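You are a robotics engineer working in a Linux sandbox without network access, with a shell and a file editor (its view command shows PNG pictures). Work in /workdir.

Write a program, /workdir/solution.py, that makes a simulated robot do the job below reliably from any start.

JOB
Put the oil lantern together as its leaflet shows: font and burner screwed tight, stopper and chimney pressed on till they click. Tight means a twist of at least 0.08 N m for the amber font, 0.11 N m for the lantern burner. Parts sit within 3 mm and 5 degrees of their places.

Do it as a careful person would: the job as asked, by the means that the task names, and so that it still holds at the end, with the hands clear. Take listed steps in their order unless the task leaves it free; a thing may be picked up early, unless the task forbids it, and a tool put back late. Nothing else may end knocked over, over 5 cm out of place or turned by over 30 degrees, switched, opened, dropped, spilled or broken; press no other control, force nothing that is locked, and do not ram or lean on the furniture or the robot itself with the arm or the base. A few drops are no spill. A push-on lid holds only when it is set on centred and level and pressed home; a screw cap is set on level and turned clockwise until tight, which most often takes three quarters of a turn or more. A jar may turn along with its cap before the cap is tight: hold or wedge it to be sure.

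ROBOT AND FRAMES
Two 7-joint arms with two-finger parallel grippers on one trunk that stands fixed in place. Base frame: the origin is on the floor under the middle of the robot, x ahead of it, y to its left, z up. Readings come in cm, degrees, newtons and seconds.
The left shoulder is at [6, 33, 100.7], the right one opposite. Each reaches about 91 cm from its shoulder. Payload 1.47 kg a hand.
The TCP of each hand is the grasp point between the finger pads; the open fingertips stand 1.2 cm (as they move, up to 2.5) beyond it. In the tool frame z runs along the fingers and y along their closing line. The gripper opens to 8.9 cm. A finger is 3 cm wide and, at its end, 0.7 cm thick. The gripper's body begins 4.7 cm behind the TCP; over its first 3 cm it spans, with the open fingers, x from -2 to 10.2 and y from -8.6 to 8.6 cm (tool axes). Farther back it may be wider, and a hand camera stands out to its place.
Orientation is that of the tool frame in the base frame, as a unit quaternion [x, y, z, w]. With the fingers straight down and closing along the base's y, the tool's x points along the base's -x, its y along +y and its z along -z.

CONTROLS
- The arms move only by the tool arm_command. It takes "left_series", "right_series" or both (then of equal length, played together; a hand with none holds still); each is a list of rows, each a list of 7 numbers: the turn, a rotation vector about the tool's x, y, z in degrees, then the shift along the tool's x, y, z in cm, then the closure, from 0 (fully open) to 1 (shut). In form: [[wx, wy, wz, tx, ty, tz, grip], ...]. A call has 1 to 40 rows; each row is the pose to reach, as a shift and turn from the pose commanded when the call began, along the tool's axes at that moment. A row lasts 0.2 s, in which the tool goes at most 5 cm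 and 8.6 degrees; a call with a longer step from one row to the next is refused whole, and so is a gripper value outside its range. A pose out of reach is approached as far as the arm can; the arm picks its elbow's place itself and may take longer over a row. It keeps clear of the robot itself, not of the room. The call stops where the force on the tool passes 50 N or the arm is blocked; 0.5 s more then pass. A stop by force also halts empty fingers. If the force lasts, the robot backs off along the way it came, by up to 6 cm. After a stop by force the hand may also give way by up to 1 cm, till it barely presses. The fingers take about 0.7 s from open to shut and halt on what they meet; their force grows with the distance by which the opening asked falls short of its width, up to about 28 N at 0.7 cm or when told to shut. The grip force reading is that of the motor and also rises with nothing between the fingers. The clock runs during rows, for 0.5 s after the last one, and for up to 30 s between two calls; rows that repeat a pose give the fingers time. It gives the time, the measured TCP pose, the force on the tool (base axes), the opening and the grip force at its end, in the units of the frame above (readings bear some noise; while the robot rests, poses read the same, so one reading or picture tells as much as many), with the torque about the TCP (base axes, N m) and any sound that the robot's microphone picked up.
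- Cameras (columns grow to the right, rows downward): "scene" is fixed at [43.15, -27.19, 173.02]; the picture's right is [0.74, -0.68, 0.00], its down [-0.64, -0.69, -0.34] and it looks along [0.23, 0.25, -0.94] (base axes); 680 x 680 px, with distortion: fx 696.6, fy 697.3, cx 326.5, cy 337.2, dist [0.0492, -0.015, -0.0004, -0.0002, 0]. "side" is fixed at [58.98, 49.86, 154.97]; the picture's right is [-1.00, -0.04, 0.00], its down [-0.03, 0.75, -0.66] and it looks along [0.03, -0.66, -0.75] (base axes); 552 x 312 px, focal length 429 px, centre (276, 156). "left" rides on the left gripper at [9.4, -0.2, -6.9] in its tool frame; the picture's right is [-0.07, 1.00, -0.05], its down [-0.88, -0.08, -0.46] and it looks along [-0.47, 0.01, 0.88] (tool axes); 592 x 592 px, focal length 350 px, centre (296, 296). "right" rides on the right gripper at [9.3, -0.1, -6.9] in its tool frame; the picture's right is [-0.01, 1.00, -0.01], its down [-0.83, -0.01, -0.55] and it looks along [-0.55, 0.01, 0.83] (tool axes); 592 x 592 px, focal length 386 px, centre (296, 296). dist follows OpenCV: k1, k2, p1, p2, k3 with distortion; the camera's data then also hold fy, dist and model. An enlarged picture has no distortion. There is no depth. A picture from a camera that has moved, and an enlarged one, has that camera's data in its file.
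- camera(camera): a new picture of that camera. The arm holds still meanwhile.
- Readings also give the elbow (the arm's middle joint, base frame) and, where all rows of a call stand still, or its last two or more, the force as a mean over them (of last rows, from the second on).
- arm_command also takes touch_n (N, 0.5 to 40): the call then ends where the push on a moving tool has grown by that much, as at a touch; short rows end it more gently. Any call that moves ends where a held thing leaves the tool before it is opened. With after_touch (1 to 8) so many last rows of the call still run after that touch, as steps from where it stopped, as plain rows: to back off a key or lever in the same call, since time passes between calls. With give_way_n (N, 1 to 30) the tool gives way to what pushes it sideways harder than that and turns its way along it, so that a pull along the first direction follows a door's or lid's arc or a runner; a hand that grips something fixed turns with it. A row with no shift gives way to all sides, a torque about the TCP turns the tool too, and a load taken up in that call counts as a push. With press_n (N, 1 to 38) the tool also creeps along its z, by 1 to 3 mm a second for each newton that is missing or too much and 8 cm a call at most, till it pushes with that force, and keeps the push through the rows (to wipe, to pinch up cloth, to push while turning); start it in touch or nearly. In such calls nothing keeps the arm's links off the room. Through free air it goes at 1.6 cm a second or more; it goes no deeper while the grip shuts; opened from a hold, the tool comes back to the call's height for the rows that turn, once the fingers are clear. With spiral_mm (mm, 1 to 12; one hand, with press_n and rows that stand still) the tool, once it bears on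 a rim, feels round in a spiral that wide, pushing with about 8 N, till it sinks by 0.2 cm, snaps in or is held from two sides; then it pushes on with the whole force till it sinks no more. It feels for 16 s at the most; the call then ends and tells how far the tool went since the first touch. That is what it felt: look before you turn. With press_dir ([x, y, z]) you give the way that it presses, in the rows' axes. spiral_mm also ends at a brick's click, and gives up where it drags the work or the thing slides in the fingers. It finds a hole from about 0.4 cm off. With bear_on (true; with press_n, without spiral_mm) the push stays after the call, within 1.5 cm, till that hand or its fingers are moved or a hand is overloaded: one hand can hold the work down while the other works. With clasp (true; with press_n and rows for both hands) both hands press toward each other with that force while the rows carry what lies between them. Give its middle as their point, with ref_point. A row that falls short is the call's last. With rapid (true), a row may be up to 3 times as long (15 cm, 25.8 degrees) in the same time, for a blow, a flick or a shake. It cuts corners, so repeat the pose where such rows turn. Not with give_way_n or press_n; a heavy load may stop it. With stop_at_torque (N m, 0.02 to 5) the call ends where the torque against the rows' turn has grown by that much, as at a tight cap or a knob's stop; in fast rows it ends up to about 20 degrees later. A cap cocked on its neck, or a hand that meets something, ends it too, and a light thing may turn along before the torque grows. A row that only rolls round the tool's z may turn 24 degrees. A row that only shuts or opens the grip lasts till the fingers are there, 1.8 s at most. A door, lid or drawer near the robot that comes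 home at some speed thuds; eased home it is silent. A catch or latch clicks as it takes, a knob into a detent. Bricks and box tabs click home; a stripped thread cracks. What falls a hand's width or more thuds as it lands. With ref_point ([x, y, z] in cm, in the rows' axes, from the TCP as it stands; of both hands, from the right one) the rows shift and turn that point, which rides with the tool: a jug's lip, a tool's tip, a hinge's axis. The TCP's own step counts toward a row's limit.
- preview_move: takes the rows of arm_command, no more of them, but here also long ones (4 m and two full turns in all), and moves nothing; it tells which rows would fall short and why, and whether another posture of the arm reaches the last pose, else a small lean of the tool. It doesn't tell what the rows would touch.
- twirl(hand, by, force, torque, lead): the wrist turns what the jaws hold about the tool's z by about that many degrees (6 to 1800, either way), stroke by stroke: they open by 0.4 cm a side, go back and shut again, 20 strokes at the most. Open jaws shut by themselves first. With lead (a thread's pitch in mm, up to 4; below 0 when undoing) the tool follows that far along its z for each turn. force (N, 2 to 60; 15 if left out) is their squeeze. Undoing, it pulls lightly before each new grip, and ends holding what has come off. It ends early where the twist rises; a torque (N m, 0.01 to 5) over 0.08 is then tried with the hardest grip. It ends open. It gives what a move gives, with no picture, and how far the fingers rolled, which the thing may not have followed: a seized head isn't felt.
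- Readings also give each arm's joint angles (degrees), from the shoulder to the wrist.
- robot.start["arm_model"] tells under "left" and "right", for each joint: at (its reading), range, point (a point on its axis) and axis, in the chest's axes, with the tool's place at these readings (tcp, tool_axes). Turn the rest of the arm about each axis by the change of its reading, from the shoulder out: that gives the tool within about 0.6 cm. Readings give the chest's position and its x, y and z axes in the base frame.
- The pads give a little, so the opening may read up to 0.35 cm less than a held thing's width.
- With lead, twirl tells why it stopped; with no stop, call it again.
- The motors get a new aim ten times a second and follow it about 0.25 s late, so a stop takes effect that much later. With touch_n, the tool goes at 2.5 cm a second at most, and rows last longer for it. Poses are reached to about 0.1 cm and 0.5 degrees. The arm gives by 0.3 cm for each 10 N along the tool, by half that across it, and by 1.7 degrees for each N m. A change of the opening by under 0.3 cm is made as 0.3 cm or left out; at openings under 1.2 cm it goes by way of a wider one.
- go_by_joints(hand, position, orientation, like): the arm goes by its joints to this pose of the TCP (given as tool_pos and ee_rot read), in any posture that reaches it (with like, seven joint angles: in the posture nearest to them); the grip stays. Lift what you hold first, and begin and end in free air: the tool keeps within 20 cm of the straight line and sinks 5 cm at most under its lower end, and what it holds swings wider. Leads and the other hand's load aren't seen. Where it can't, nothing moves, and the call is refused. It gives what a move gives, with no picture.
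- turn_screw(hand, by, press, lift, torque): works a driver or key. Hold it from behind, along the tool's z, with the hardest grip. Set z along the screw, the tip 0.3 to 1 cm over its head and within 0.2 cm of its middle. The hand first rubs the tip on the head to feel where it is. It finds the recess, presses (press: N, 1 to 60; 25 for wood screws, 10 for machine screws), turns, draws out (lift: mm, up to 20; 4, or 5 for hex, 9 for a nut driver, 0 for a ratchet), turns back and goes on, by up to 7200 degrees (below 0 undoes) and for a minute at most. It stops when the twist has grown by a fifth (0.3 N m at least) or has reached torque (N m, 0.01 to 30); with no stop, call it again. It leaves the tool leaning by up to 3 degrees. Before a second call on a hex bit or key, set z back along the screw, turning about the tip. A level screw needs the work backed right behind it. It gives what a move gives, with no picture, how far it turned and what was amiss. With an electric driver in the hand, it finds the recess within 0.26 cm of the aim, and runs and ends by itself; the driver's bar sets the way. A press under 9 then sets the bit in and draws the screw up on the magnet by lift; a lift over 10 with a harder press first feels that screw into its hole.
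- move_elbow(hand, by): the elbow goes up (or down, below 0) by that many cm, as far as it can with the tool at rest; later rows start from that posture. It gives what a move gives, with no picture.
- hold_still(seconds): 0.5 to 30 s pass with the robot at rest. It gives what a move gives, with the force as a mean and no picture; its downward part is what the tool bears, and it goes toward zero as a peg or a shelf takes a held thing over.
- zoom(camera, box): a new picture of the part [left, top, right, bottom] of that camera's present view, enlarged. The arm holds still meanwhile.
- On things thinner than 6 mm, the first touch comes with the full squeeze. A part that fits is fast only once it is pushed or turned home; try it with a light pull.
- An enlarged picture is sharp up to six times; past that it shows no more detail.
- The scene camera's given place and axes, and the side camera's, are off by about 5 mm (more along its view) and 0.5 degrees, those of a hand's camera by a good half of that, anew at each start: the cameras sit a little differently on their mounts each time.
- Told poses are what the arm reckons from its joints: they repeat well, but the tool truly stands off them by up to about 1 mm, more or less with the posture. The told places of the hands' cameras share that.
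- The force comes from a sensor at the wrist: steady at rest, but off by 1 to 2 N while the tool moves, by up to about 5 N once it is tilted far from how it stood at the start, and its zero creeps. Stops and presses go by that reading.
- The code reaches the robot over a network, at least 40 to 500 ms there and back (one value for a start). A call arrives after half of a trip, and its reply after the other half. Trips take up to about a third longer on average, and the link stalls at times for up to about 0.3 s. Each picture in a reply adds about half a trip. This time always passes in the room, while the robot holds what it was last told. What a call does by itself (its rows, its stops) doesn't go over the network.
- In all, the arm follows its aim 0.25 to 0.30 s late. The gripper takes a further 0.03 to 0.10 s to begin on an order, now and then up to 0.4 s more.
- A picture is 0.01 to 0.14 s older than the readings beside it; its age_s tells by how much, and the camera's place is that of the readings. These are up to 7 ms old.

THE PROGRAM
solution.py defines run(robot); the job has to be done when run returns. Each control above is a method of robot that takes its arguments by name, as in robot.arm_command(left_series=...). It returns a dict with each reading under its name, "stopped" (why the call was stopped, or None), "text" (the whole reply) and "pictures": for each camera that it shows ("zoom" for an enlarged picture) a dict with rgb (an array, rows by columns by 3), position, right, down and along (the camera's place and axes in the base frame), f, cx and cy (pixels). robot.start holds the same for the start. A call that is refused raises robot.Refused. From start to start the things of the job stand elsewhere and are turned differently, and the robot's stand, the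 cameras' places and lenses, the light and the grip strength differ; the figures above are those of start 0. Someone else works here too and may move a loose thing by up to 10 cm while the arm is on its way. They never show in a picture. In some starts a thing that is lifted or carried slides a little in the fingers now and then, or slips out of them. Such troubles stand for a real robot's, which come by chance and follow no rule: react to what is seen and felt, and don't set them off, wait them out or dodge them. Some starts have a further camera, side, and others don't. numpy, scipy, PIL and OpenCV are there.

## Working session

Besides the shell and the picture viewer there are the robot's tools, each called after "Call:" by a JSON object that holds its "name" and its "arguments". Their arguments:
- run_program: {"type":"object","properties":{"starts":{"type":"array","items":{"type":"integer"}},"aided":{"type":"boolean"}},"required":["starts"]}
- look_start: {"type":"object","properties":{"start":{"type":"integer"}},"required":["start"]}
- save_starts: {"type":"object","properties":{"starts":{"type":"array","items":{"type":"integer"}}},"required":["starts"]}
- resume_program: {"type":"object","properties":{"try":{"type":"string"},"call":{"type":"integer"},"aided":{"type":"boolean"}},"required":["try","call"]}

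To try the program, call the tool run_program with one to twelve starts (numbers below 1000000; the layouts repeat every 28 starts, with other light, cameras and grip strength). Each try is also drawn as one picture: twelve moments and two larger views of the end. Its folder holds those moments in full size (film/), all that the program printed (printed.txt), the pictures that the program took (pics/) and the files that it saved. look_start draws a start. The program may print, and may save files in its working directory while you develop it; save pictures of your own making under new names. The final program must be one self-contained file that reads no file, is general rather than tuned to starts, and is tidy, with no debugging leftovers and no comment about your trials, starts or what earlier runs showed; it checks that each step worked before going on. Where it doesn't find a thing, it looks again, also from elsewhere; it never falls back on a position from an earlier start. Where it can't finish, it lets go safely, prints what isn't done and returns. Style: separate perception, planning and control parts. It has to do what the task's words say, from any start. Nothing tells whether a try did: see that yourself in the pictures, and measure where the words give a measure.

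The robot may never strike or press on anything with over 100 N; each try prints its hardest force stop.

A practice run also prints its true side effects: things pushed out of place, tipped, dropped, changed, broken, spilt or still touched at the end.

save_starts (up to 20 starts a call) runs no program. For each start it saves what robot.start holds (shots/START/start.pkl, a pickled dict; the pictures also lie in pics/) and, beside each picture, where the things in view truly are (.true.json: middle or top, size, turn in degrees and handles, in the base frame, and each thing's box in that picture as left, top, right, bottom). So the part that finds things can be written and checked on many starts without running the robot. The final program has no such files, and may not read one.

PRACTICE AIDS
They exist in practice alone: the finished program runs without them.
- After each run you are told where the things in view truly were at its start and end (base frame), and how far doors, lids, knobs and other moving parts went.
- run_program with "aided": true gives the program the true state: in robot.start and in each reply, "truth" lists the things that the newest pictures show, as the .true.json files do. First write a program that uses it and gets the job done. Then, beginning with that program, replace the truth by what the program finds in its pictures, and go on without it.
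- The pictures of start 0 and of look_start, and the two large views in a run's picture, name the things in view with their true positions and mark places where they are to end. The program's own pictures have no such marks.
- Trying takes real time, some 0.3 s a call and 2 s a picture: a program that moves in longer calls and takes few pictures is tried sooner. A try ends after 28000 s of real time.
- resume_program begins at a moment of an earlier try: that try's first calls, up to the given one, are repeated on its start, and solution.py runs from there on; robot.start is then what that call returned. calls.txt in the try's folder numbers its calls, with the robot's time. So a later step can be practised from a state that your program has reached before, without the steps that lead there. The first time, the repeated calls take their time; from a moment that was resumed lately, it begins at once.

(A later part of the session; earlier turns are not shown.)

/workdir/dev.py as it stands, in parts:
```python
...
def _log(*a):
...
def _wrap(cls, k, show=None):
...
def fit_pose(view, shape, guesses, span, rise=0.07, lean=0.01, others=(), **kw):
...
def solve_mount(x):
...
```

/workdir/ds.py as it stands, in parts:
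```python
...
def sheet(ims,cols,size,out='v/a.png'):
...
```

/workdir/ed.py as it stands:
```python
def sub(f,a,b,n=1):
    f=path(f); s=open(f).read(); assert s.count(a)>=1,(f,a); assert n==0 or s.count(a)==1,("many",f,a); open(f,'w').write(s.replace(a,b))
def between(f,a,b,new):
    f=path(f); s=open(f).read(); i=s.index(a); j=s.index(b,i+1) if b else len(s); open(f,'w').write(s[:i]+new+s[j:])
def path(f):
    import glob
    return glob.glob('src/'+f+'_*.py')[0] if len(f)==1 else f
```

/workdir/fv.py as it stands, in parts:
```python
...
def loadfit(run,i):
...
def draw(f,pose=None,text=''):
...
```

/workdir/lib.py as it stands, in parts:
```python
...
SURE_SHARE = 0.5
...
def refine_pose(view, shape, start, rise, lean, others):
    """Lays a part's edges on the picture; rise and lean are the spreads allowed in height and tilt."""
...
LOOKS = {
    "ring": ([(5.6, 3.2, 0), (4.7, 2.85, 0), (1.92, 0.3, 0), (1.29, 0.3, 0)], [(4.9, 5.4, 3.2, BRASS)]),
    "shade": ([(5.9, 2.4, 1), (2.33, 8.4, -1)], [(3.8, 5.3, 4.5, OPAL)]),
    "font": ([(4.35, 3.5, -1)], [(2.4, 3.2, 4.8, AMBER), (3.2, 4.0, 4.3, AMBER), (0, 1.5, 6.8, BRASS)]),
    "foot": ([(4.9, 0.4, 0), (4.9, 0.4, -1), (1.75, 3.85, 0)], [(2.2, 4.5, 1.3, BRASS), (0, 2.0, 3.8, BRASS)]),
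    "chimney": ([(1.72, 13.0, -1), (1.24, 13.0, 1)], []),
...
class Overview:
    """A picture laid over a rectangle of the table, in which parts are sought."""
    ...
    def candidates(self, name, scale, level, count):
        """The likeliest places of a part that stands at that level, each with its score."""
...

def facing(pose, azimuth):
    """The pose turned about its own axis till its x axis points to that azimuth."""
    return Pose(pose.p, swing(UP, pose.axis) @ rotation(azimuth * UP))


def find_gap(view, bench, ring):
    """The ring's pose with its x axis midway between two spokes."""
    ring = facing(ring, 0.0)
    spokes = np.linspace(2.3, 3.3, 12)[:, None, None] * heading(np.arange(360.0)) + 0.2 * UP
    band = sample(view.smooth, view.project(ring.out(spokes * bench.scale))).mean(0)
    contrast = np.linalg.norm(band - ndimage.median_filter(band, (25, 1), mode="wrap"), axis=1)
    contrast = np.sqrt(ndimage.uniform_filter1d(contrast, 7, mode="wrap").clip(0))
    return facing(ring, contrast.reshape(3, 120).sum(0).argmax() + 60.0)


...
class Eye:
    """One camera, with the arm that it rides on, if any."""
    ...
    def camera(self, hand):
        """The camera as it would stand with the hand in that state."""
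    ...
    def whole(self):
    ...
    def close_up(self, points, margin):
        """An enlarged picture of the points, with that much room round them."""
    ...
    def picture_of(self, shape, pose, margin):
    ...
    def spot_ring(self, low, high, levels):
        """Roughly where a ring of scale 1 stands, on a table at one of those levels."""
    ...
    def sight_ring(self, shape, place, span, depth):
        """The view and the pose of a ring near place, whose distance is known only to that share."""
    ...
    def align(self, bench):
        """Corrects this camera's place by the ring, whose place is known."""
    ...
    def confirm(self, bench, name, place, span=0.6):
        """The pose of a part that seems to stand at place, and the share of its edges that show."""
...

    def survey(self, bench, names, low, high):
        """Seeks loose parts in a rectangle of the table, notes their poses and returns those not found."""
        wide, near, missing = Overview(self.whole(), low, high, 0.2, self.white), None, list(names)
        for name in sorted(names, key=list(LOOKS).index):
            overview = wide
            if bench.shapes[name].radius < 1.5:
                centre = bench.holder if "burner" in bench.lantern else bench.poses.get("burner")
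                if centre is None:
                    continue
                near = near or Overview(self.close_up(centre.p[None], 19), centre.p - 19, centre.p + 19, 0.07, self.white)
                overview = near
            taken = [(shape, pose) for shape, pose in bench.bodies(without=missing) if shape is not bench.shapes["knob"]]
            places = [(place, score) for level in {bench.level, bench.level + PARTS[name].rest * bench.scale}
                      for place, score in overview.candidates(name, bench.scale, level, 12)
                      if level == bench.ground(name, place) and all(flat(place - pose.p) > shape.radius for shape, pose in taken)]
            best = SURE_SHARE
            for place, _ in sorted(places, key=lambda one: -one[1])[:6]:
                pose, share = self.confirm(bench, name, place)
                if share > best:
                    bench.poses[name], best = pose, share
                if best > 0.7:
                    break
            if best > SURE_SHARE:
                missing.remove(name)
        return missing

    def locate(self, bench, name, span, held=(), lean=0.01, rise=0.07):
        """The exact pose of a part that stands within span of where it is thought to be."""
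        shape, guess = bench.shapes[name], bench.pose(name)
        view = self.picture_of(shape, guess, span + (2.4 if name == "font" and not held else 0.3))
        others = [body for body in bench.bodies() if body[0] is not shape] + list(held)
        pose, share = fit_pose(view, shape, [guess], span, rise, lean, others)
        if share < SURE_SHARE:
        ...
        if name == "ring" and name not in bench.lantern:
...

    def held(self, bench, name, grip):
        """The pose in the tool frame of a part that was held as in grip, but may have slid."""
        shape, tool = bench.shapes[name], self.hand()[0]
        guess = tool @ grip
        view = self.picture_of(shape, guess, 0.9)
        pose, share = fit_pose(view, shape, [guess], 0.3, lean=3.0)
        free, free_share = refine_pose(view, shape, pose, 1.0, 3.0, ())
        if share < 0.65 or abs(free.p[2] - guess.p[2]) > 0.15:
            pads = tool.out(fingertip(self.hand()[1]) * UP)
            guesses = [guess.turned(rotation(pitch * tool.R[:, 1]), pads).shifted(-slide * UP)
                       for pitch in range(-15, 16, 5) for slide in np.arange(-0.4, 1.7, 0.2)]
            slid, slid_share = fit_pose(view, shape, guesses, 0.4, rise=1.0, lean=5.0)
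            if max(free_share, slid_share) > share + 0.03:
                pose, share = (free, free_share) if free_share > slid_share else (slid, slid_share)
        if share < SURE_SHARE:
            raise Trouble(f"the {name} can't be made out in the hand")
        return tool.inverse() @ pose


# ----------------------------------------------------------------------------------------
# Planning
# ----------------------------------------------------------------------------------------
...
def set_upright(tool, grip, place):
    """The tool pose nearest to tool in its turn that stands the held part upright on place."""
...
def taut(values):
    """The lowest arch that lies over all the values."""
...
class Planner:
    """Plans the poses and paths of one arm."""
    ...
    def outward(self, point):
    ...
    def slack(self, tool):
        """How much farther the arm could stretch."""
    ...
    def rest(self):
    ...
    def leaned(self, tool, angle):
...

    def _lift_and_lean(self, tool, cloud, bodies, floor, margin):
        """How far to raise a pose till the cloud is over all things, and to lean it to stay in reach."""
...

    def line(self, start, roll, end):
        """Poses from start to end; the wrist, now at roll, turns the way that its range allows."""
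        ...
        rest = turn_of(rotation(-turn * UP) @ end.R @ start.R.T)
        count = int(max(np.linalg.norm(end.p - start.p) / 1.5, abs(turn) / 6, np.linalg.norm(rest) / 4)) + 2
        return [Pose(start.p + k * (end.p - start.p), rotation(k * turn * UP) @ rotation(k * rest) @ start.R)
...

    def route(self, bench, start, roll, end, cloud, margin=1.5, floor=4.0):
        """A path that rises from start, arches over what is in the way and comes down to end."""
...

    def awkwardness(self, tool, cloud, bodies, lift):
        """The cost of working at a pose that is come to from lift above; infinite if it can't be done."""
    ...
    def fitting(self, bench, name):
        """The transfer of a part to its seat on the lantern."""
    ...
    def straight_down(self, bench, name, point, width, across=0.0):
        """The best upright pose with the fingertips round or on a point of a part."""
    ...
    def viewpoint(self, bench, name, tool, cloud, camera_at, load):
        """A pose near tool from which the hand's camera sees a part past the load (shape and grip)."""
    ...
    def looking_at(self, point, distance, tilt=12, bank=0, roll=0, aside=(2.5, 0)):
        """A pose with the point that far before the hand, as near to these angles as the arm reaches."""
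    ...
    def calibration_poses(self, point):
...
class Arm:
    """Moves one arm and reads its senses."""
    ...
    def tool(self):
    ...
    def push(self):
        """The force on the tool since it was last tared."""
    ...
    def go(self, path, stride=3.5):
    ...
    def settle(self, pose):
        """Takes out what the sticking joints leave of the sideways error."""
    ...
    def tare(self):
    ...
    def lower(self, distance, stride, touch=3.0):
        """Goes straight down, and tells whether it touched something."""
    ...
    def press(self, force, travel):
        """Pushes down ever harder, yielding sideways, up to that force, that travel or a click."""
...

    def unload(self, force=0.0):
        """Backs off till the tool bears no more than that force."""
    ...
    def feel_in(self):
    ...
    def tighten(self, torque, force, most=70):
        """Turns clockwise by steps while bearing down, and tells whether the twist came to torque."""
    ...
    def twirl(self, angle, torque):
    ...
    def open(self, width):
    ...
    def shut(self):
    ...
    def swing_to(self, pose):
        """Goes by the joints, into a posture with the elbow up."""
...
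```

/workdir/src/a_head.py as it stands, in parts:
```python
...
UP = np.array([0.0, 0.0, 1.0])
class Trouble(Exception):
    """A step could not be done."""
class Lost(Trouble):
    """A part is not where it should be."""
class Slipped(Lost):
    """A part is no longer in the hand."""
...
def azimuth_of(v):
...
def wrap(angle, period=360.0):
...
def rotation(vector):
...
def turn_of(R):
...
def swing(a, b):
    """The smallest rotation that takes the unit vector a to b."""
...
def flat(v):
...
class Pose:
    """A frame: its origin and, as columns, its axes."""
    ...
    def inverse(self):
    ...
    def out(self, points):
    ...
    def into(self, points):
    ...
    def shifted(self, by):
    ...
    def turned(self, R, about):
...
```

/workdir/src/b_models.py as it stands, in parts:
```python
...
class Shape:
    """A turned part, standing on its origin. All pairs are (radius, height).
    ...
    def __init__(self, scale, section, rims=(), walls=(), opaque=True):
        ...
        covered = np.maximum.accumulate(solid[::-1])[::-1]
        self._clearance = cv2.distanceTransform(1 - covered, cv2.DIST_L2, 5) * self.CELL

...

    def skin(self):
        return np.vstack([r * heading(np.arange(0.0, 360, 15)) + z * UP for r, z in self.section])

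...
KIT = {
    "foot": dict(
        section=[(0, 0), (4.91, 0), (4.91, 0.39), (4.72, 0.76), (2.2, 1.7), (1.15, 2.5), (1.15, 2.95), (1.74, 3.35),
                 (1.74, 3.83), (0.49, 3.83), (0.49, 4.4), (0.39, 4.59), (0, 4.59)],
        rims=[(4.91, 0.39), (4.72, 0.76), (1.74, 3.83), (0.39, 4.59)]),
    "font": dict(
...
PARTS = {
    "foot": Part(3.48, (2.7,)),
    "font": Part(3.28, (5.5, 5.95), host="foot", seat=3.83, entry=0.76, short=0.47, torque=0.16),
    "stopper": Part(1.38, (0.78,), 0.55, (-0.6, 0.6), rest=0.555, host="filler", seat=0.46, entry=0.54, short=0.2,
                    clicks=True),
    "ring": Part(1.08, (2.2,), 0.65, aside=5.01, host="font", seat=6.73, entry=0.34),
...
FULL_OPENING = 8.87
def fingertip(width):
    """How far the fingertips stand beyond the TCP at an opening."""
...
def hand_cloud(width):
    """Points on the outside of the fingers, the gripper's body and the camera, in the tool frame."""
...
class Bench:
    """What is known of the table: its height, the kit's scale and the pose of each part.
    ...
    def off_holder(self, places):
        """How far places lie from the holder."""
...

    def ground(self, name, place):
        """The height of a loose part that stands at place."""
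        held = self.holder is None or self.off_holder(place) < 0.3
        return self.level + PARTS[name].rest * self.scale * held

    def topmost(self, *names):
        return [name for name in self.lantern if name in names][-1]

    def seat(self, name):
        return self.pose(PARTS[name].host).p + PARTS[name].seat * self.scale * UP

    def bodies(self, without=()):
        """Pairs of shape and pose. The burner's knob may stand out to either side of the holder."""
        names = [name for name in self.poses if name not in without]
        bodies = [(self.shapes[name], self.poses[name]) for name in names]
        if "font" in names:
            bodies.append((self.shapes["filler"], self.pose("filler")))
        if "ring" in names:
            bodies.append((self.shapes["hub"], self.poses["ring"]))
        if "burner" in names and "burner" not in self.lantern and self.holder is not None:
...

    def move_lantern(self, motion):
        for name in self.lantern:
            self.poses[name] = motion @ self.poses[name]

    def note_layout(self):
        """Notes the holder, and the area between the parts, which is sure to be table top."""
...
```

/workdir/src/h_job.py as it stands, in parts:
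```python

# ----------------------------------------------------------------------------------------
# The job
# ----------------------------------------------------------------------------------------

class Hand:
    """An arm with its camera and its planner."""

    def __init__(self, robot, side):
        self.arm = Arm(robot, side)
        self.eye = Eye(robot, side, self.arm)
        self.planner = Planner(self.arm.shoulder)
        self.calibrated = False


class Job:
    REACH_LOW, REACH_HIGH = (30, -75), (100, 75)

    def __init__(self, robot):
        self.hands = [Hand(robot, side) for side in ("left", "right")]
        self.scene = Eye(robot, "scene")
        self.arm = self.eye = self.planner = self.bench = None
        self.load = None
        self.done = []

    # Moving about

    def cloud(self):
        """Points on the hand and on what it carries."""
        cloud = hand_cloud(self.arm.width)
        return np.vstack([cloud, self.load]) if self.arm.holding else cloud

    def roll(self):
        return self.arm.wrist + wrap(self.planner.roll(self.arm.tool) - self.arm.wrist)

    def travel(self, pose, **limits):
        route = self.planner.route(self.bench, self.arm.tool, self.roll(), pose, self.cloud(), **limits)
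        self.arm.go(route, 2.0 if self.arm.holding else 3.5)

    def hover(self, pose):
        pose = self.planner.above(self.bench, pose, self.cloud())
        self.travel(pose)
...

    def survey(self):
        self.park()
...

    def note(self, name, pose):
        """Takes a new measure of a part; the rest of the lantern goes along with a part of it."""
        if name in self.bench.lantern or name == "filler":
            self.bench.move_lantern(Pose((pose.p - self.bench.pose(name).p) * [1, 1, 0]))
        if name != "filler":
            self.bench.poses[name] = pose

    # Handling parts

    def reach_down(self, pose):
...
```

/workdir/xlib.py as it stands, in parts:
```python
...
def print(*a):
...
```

View /workdir/runs/021_start4/film.png

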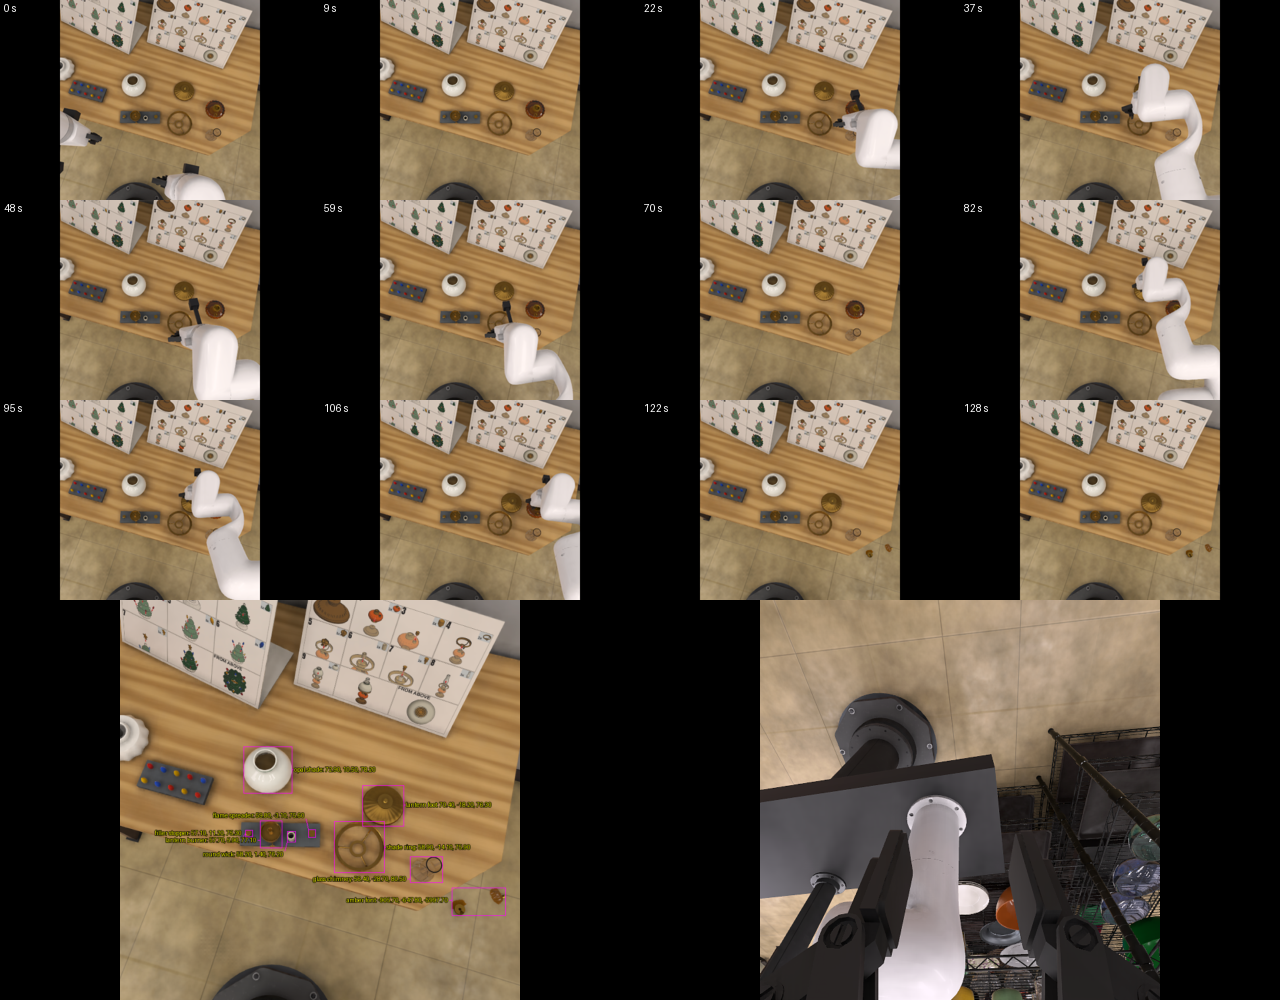

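```bash
cd /workdir
python3 - <<'EOF'
from ed import *
# models
sub('b','''        self._clearance = cv2''','''        self._crown = np.maximum.accumulate(covered.sum(0)[::-1])[::-1] * self.CELL - self.MARGIN
        self._clearance = cv2''')
sub('b','''    def skin(self):
        return np.vstack([r''','''    def crown(self, radii):
        """The part's greatest height at these radii or beyond."""
        return np.interp(radii / self.CELL, range(len(self._crown)), self._crown)

    def skin(self):
        return np.vstack([r''')
between('b','    def ground(','    def topmost','''    def ground(self, name, place):
        """The height of a part if it stands at place."""
        if name in self.lantern and name in self.poses:
            return self.poses[name].p[2]
        held = self.holder is None or self.off_holder(place) < 0.3
        return self.level + PARTS[name].rest * self.scale * held

    def skyline(self, points, margin):
        """The height that each point needs to clear all things by margin."""
        heights = np.full(len(points), self.level)
        if self.holder is not None:
            heights[self.off_holder(points) < margin] += 1.1 * self.scale
        for shape, pose in self.bodies():
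            radii = flat(points - pose.p) - margin
            near = radii < shape.radius
            heights[near] = np.maximum(heights[near], pose.p[2] + shape.crown(radii[near]))
        return heights + margin

''')
sub('b','''    def move_lantern(self, motion):
        for name in self.lantern:
            self.poses[name] = motion @ self.poses[name]
''','''    def note(self, name, pose):
        """Takes a new measure of a part; the rest of the lantern goes along with a part of it."""
        if name == "filler" or (name in self.lantern and name in self.poses):
            shift = (pose.p - self.pose(name).p) * [1, 1, 0]
            self.poses.update({part: self.poses[part].shifted(shift) for part in self.lantern})
            pose = facing(Pose(self.pose(name).p), azimuth_of(pose.R[:, 0]))
        if name != "filler":
            self.poses[name] = pose
''')
between('e','def facing','def find_gap','')
s=open('src/a_head.py').read().rstrip('\n')+'''


def facing(pose, azimuth):
    """The pose turned about its own axis till its x axis points to that azimuth."""
    return Pose(pose.p, swing(UP, pose.axis) @ rotation(azimuth * UP))
'''
open('src/a_head.py','w').write(s)
# eyes
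between('e','    def survey(','    def locate(','''    def survey(self, bench, names, low, high):
        """Seeks upright parts in a rectangle of the table, notes their poses and returns those not found."""
        wide, near, missing = Overview(self.whole(), low, high, 0.2, self.white), None, list(names)
        for name in sorted(names, key=lambda name: (name == "foot" or name not in bench.lantern, list(LOOKS).index(name))):
            overview = wide
            if bench.shapes[name].radius < 1.5:
                centre = bench.holder or bench.poses.get("burner")
                if centre is None:
                    continue
                near = near or Overview(self.close_up(centre.p[None], 19), centre.p - 19, centre.p + 19, 0.07, self.white)
                overview = near
            unsure = missing + (bench.lantern if name in bench.lantern else [])
            taken = [(shape, pose) for shape, pose in bench.bodies(without=unsure) if shape is not bench.shapes["knob"]]
            levels = {bench.ground(name, np.zeros(3)), bench.ground(name, (bench.holder or Pose(UP)).p)}
            places = [(place, score) for level in levels for place, score in overview.candidates(name, bench.scale, level, 12)
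                      if level == bench.ground(name, place) and all(flat(place - pose.p) > shape.radius for shape, pose in taken)]
            fits = []
            for place, _ in sorted(places, key=lambda one: -one[1])[:6]:
                fits.append(self.confirm(bench, name, place))
                if fits[-1][1] > 0.7:
                    break
            pose, share = max(fits, key=lambda fit: fit[1], default=(None, 0.0))
            if share > SURE_SHARE:
                bench.note(name, pose)
                missing.remove(name)
        return missing

''')
sub('e','''            guesses = [guess.turned(rotation(pitch * tool.R[:, 1]), pads).shifted(-slide * UP)
                       for pitch in range(-15, 16, 5) for slide in np.arange(-0.4, 1.7, 0.2)]''',
'''            if PARTS[name].aside:
                slips = itertools.product(range(-18, 19, 2), range(-9, 10, 3), (0.0, 0.3, 0.6))
            else:
                slips = itertools.product([0], range(-24, 25, 4), np.arange(-0.4, 1.7, 0.2))
            guesses = [guess.turned(rotation(tool.R @ [droop, pitch, 0]), pads).shifted(-slide * UP)
                       for droop, pitch, slide in slips]''')
sub('e','''raise Trouble(f"the {name} can't be made out''','''raise Lost(f"the {name} can't be made out''')
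# planner
between('f','    def _lift_and_lean','    def line','''    def _lift_and_lean(self, bench, tool, cloud, margin):
        """How far to raise a pose till the cloud is over all things, and to lean it to stay in reach."""
        for lean in range(0, 31, 2):
            pose = self.leaned(tool, lean)
            points = pose.out(cloud)
            lift = max(0.0, (bench.skyline(points, margin) - points[:, 2]).max())
            if self.slack(pose.shifted(lift * UP)) > 0.5:
                break
        return lift, lean

    def above(self, bench, tool, cloud, margin=1.5):
        lift, lean = self._lift_and_lean(bench, tool, cloud, margin)
        return self.leaned(tool, lean).shifted(lift * UP)

''')
between('f','    def route(','    def awkwardness','''    def route(self, bench, start, roll, end, cloud, margin, low):
        """A path from start to end over what is in the way; a low one keeps near the table where it can."""
        line = self.line(start, roll, end)
        if low:
            bottom = min(start.p[2], end.p[2])
            line[1:-1] = [pose.shifted((bottom - pose.p[2]) * UP) for pose in line[1:-1]]
        lifts, leans = np.transpose([self._lift_and_lean(bench, pose, cloud, margin) for pose in line])
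        heights, steps = lifts + [pose.p[2] for pose in line], np.arange(len(line))
        if low:
            heights = (heights - 2.5 * (abs(steps - steps[:, None]) - 1).clip(0)).max(1)
        return [self.leaned(Pose(np.r_[pose.p[:2], height], pose.R), lean)
                for pose, height, lean in zip(line, heights if low else taut(heights), taut(leans))] + [end]

''')
sub('f','np.linalg.norm(end.p - start.p) / 1.5','np.linalg.norm(end.p - start.p) / 1.0')
sub('g','''    def unload(self''','''    def unload(self''')
open('src/h_job.py','w').write('''

# ----------------------------------------------------------------------------------------
# The job
# ----------------------------------------------------------------------------------------

class Hand:
    """An arm with its camera and its planner."""

    def __init__(self, robot, side):
        self.arm = Arm(robot, side)
        self.eye = Eye(robot, side, self.arm)
        self.planner = Planner(self.arm.shoulder)
        self.calibrated = False


class Job:
    REACH_LOW, REACH_HIGH = (30, -75), (100, 75)

    def __init__(self, robot):
        self.hands = [Hand(robot, side) for side in ("left", "right")]
        self.scene = Eye(robot, "scene")
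        self.arm = self.eye = self.planner = self.bench = None
        self.load = self.origin = None
        self.clicked = set()
        self.done = []

    # Moving about

    def cloud(self):
        """Points on the hand and on what it carries."""
        cloud = hand_cloud(self.arm.width)
        return np.vstack([cloud, self.load]) if self.arm.holding else cloud

    def roll(self):
        return self.arm.wrist + wrap(self.planner.roll(self.arm.tool) - self.arm.wrist)

    def travel(self, pose, margin=None):
        """Goes to a pose. A load is carried slowly and low, so that a fall does it little harm."""
        loaded = bool(self.arm.holding)
        margin = margin or (1.1 if loaded else 1.5)
        route = self.planner.route(self.bench, self.arm.tool, self.roll(), pose, self.cloud(), margin, loaded)
        self.arm.go(route, 2.2 if loaded else 3.5)

    def hover(self, pose):
        self.travel(self.planner.above(self.bench, pose, self.cloud()))

    def rise(self, margin):
        """Goes straight up till the hand is that far clear of all things."""
        self.arm.go([self.planner.above(self.bench, self.arm.tool, self.cloud(), k * margin) for k in (0.1, 1.0)], 1.5)

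    def park(self):
        if flat(self.arm.tool.p - self.planner.rest().p) > 2:
            over = self.arm.tool.shifted(max(0.0, self.bench.level + 19 - self.arm.tool.p[2]) * UP)
            self.hover(over)
            self.travel(self.planner.rest(), 3.0)

    # Getting to know the table

    def prepare(self):
        for hand in self.hands:
            hand.arm.shift(max(0.0, hand.planner.rest().p[2] - hand.arm.tool.p[2]) * UP, 3.5)
            hand.arm.swing_to(hand.planner.rest())
        ring = self.scene.spot_ring(self.REACH_LOW, self.REACH_HIGH, range(62, 87, 3))
        hand = min(self.hands, key=lambda hand: flat(ring - hand.arm.shoulder))
        self.arm, self.eye, self.planner = hand.arm, hand.eye, hand.planner
        scale, ring = self.calibrate(ring)
        self.bench = Bench(scale, ring[2])
        self.bench.poses["ring"] = Pose(ring)
        self.park()
        self.scene.align(self.bench)
        self.survey()
        self.bench.note_layout()

    def calibrate(self, ring):
        """Looks at the ring from all round to learn how the hand's camera sits; returns scale and place."""
        shape = Shape(1.0, **KIT["ring"])
        for _ in range(4):
            self.arm.go(self.planner.line(self.arm.tool, self.roll(), self.planner.looking_at(ring, 30)))
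            ring = self.eye.spot_ring(ring - 18, ring + 18, ring[2] + np.arange(-8, 9))
            sightings = []
            try:
                for pose in self.planner.calibration_poses(ring):
                    self.arm.go(self.planner.line(self.arm.tool, self.roll(), pose))
                    view, seen = self.eye.sight_ring(shape, ring, 2.2, 0.06)
                    sightings.append((self.arm.axes, view.told, view.pose.inverse() @ seen))
            except Lost:
                continue
            solution = solve_mount(sightings)
            if solution:
                self.eye.correction, self.arm.offsets, scale, ring = solution
                return scale, ring
        raise Trouble("the hand's camera could not be calibrated")

    def survey(self):
        """Finds the lantern and all loose parts."""
        bench = self.bench
        self.park()
        names = [bench.topmost("foot", "font", "ring", "shade"), *(name for name in PARTS if name not in bench.lantern)]
        missing = self.scene.survey(bench, names, self.REACH_LOW, self.REACH_HIGH)
        if missing:
            raise Lost("not found: " + ", ".join(missing))

    def look(self, name, **freedom):
        """The exact pose of a part near the hand, which looks from other sides if it has to."""
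        top = self.bench.pose(name).out(self.bench.shapes[name].height * UP)
        for roll in (0, -80, 80):
            try:
                return self.eye.locate(self.bench, name, 1.0, **freedom)
            except Lost:
                pose = self.planner.looking_at(top, max(6.0, self.bench.level + 18 - top[2]), roll=roll)
                self.hover(self.arm.tool.shifted((pose.p - self.arm.tool.p) * UP))
                self.hover(pose)
        return self.eye.locate(self.bench, name, 2.0, **freedom)

    # Handling parts

    def reach_down(self, pose):
        """Brings the open fingers from above to a pose, without touching anything."""
        over = Pose(self.planner.above(self.bench, pose, self.cloud(), 1.0).p, pose.R)
        self.travel(over, 1.0)
        self.arm.settle(over)
        if self.arm.lower(self.arm.tool.p[2] - pose.p[2], 0.45, touch=5.0):
            self.arm.go([over])
            raise Lost("the fingers met something on their way down")
        self.arm.tare()

    def take(self, name, plan):
        """Grips a part. plan() gives its transfer, which is returned with the part's pose in the hand."""
        part, bench = PARTS[name], self.bench
        self.arm.open(part.width * bench.scale + 2 * part.room)
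        self.hover(plan().pick)
        bench.note(name, self.look(name))
        transfer = plan()
        self.reach_down(transfer.pick)
        self.origin = self.arm.tool
        grip = self.origin.inverse() @ bench.poses[name]
        self.arm.shut()
        if abs(self.arm.width - part.width * bench.scale) > 0.4:
            self.arm.holding = 0.0
            raise Slipped(f"the fingers missed the {name}")
        return transfer, grip

    def let_go(self, room):
        self.arm.open(min(self.arm.width + 2 * room, FULL_OPENING))
        self.rise(1.5)

    def put_back(self):
        """Sets what the hand holds down where it was taken, and gets the hand clear."""
        arm = self.arm
        if arm.holding:
            self.travel(self.origin.shifted(1.5 * UP))
            arm.lower(1.6, 0.1)
        self.let_go(0.6 * (arm.closure == 1))

    def feasible(self, transfer, name):
        if np.isinf(transfer.cost):
            raise Trouble(f"there is no way to take the {name} and set it down")
        return transfer

    def move_lantern(self, goal, turns=range(0, 360, 10)):
        """Carries the lantern by its topmost screwed part, just over the table; goal is for that part."""
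        bench = self.bench
        name = bench.topmost("foot", "font", "burner")
        transfer, grip = self.take(name, lambda: self.feasible(self.planner.transfer(bench, name, goal, turns), name))
        start = self.arm.tool
        carried = {part: bench.poses.pop(part) for part in bench.lantern}
        self.load = np.vstack([start.into(pose.out(bench.skin(part))) for part, pose in carried.items()])
        try:
            self.arm.shift(0.9 * UP, 0.5)
            end = set_upright(transfer.place, grip, goal.p)
            self.travel(end.shifted(0.7 * UP), 0.5)
            self.arm.lower(1.5, 0.12)
            self.arm.press(1.0, 1.0)
        finally:
            motion = self.arm.tool @ start.inverse()
            turn = rotation(azimuth_of(motion.R[:, 0]) * UP)
            centre = carried[name].p
            bench.poses.update({part: pose.turned(turn, centre).shifted((motion.out(centre) - centre) * [1, 1, 0])
                                for part, pose in carried.items()})
        self.let_go(PARTS[name].room)

    def make_room(self, name):
        """Moves or turns the lantern so that the hand can fit this part."""
        bench, planner = self.bench, self.planner
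        if name == "stopper":
            font = bench.poses["font"]
            if abs(wrap(azimuth_of(font.R[:, 0]) - planner.outward(font.p))) > 80:
                self.move_lantern(facing(font, planner.outward(font.p)), range(-40, 41, 10))
        elif name in ("font", "wick"):
            site = (planner.site(bench, 66, {"chimney": 3}) if name == "font" else
                    planner.site(bench, 61, {"wick": 7, "spreader": 7, "chimney": 5, "shade": 4}))
            if flat(site - bench.poses["foot"].p) > 0:
                self.move_lantern(bench.poses[bench.lantern[-1]].shifted(site - bench.poses["foot"].p))

    def set_on(self, name):
        """Fetches a part and sets it on its seat."""
        part, bench, arm = PARTS[name], self.bench, self.arm
        shape = bench.shapes[name]
        transfer, grip = self.take(name, lambda: self.feasible(self.planner.fitting(bench, name), name))
        del bench.poses[name]
        self.load = grip.out(bench.skin(name))
        arm.shift((1.1 + 0.6 * bool(part.rest)) * UP, 0.6)
        for attempt, aside in enumerate((0, 0, 30, -30, 0)):
            place = set_upright(transfer.place, grip, bench.seat(name)).turned(rotation(aside * UP), bench.seat(name))
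            self.travel(self.planner.viewpoint(bench, part.host, place, self.cloud(),
                                               lambda tool: self.eye.camera((tool, arm.width)), (shape, grip)))
            try:
                grip = self.eye.held(bench, name, grip)
                self.load = grip.out(bench.skin(name))
                bench.note(part.host, self.eye.locate(bench, part.host, 0.8 + 0.3 * attempt, held=[(shape, arm.tool @ grip)]))
            except Lost:
                continue
            if self.insert(name, set_upright(transfer.place, grip, bench.seat(name)), feel=attempt > 1):
                break
        else:
            raise Trouble(f"the {name} does not go into its seat")
        if transfer.sweep:
            arm.turn(bench.seat(name), transfer.sweep, 5, 5)
        if part.clicks:
            arm.press(10, 0.25)
        arm.unload(2.0)
        bench.poses[name] = facing(Pose((arm.tool @ grip).p), azimuth_of((arm.tool @ grip).R[:, 0]))
        bench.lantern.append(name)
        self.let_go(part.room)

    def insert(self, name, home, feel):
        """Lowers the held part toward the tool pose home, and tells whether it went in."""
        part, arm = PARTS[name], self.arm
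        entry, short = part.entry * self.bench.scale, part.short * self.bench.scale
        over = home.shifted((entry + 0.3) * UP)
        self.travel(over)
        arm.settle(over)
        arm.tare()
        arm.lower(entry + 0.3 - short + 0.15, 0.07)

        def is_in():
            return arm.tool.p[2] - home.p[2] - short < min(0.25, (entry - short) / 2)
        if not is_in():
            arm.press(5, entry)
        if not is_in() and feel:
            arm.feel_in()
        if not is_in() and arm.push[2] < 3:
            arm.lower(arm.tool.p[2] - home.p[2] - short + 0.1, 0.07)
        if is_in():
            return True
        arm.unload()
        return False

    def screw(self, name):
        """Runs a part down its thread and tightens it, bearing down so that the foot stays put."""
        part, bench, arm = PARTS[name], self.bench, self.arm
        width = part.width * bench.scale
        for _ in range(6):
            arm.open(width + 2 * part.room)
            pose = self.look(name, lean=2.0, rise=0.3)
            tips = pose.out((part.tips[-1] + 0.1) * bench.scale * UP)
            bench.note(name, Pose(tips, pose.R))
            self.reach_down(self.planner.straight_down(bench, name, tips, width))
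            height, tight = arm.tool.p[2], False
            if arm.twirl(800, 0.08):
                arm.go([arm.tool.turned(rotation(-k * self.roll() * UP), arm.tool.p) for k in (0.5, 1.0)])
                arm.tare()
                arm.shut()
                tight = arm.tighten(part.torque, 12)
                arm.unload()
            bench.poses[name].p[2] = max(pose.p[2] + arm.tool.p[2] - height, bench.seat(name)[2])
            arm.open(width + 2 * part.room)
            self.rise(1.5)
            if tight:
                return
        raise Trouble(f"the {name} does not get tight")

    def press_home(self, name):
        """Presses on top of a part with the fingertips till it clicks."""
        bench, arm, shape = self.bench, self.arm, self.bench.shapes[name]
        width = 2.0 * bench.scale if name == "chimney" else 0.0
        pose = self.look(name, lean=3.0, rise=0.2)
        top = self.planner.straight_down(bench, name, pose.out(shape.height * UP), width, PARTS[name].across[0])
        arm.open(width)
        self.travel(top.shifted(0.4 * UP))
        arm.settle(top.shifted(0.4 * UP))
        arm.tare()
        arm.lower(0.8, 0.08)
        arm.press(42, 0.6)
        arm.unload()
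        self.rise(1.5)
        self.let_go(1.3)

    def check(self, name):
        bench = self.bench
        if name == "font":
            self.travel(self.planner.looking_at(bench.poses[name].out(6 * UP), 12))
        pose = self.look(name, lean=2.0, rise=0.3)
        rims = bench.shapes[name].rims[:, 1].mean() * UP
        if PARTS[name].torque:
            bench.poses[name] = Pose(bench.seat(name))
            bench.note(name, Pose(pose.out(rims), pose.R))
        if np.linalg.norm(pose.out(rims) - rims - bench.seat(name)) > 0.3 or pose.lean > 5:
            raise Trouble(f"the {name} does not sit right")

    def fit(self, name):
        clicks = self.arm.clicks
        if name not in self.bench.lantern:
            self.make_room(name)
            self.set_on(name)
        if PARTS[name].torque:
            self.screw(name)
        if PARTS[name].clicks and name not in self.clicked:
            if self.arm.clicks == clicks:
                self.press_home(name)
            if self.arm.clicks == clicks:
                raise Trouble(f"the {name} does not click")
            self.clicked.add(name)
        self.check(name)
        self.done.append(name)

    def run(self):
        try:
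            self.prepare()
            for name in list(PARTS)[1:]:
                for attempt in range(4):
                    try:
                        self.fit(name)
                        break
                    except Trouble:
                        if attempt == 3:
                            raise
                        self.put_back()
                        self.survey()
        except Trouble as trouble:
            print("Not done:", trouble)
            self.put_back()
        self.park()


def run(robot):
    Job(robot).run()
''')
sub('dev.py','''_wrap(Job, 'insert\'''','''_wrap(Arm, 'tighten', lambda s, r, *a: _log('  TIGHT', r, s.twist))
_wrap(Eye, 'locate')
_wrap(Job, 'insert\'''')
EOF
./build; python3 - <<'EOF'
from fv import *
import time
f=loadfit('021_start8',38); v=f['view']; tool=v.hand[0]; guess=f['guesses'][0]
pads = tool.out(fingertip(v.hand[1]) * UP)
t=time.time()
G=[guess.turned(rotation(tool.R @ [d, p, 0]), pads).shifted(-s * UP) for d,p,s in itertools.product(range(-18, 19, 2), range(-9, 10, 3), (0.0, 0.3, 0.6))]
p,sh=fit_pose(v,f['shape'],G,.4,rise=1.,lean=5.); print(sh,p.p,turn_of(tool.R.T@p.R@guess.R.T@tool.R),time.time()-t, guess.into(pads),p.into(pads))
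sheet([draw(f,p)],1,600)
EOF
```

```text
0.800412654876709 [ 68.951 -14.055  86.029] [ 7.332 -0.064 -0.007] 5.516980171203613 [1.687 4.683 2.136] [1.774 4.573 2.108]
```

View /workdir/v/a.png

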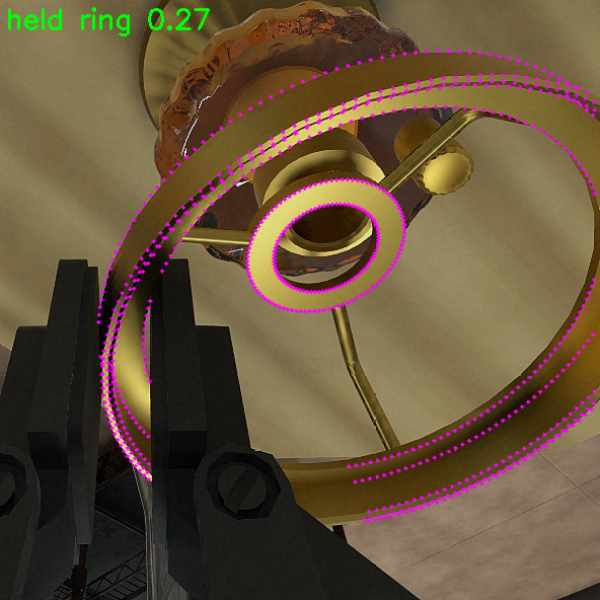

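```bash
cd /workdir && python3 - <<'EOF'
from ed import *
between('e','    def held(',None,'''    def held(self, bench, name, grip):
        """The pose in the tool frame of a part that was held as in grip, but may have slid."""
        shape, tool = bench.shapes[name], self.arm.tool
        guess, pads = tool @ grip, tool.out(fingertip(self.arm.width) * UP)
        view = self.picture_of(shape, guess, 0.9)
        pose, share = fit_pose(view, shape, [guess], 0.3, lean=3.0)
        free, free_share = refine_pose(view, shape, pose, 1.0, 3.0, ())
        if abs(free.p[2] - guess.p[2]) > 0.15 and free_share > share + 0.03:
            pose, share = free, free_share
        droops, slides = (range(-18, 19, 2), [0.0]) if PARTS[name].aside else ([0], np.arange(-0.4, 1.7, 0.2))
        for enough, pitches in ((0.72, [0]), (0.6, range(-24, 25, 4))):
            if share < enough:
                guesses = [guess.turned(rotation(tool.R @ [droop, pitch, 0]), pads).shifted(-slide * UP)
                           for droop, pitch, slide in itertools.product(droops, pitches, slides)]
                slid, slid_share = fit_pose(view, shape, guesses, 0.35, rise=1.0, lean=5.0)
                if slid_share > share + 0.03:
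                    pose, share = slid, slid_share
        if share < SURE_SHARE:
            raise Lost(f"the {name} can't be made out in the hand")
        return tool.inverse() @ pose
''')
between('b','        heights = np.full(len(points)','    def topmost','''        heights = np.full(len(points), self.level + min(margin, 1.0))
        if self.holder is not None:
            heights[self.off_holder(points) < margin] = self.level + 1.1 * self.scale + margin
        for shape, pose in self.bodies():
            radii = flat(points - pose.p) - margin
            near = radii < shape.radius
            heights[near] = np.maximum(heights[near], pose.p[2] + shape.crown(radii[near]) + margin)
        return heights

''')
sub('h','''    def travel(self, pose, margin=None):''','''    def travel(self, pose, margin=1.4):''')
sub('h','''        margin = margin or (1.1 if loaded else 1.5)
''','')
sub('h','''        del bench.poses[name]
        self.load = grip.out(bench.skin(name))
        arm.shift((1.1 + 0.6 * bool(part.rest)) * UP, 0.6)''','''        del bench.poses[name]
        self.load = grip.out(bench.skin(name) - 0.15 * part.aside * UP)
        arm.shift(1.0 * UP, 0.6)''')
EOF
./build; cat > st.py <<'EOF'
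import glob,re,sys
for f in sorted(glob.glob('runs/%s*/log.txt'%sys.argv[1])):
    o=[]
    for l in open(f):
        if 'HELD' in l:
            v=[float(x) for x in re.findall(r'-?\d+\.\d*(?:e[-+]\d+)?',l)]
            if max(map(abs,v[:2]))>.2 or abs(v[2])>.12 or max(map(abs,v[3:]))>2: o.append(re.sub(' +',' ',l.strip()))
        elif l.startswith('!!') and not l.startswith('!! locate') or re.search('INSERT.*False|TIGHT False',l): o.append(re.sub(' +',' ',l.strip())[:110])
        elif re.search('heard: (?!snap)',l): o.append(l[l.index('heard'):].strip())
        elif l.startswith('END'): o.append('END %d'%(l.count("'")//2))
    print(f[5:-8],' | '.join(o))
EOF
```

```text
(no output)
```

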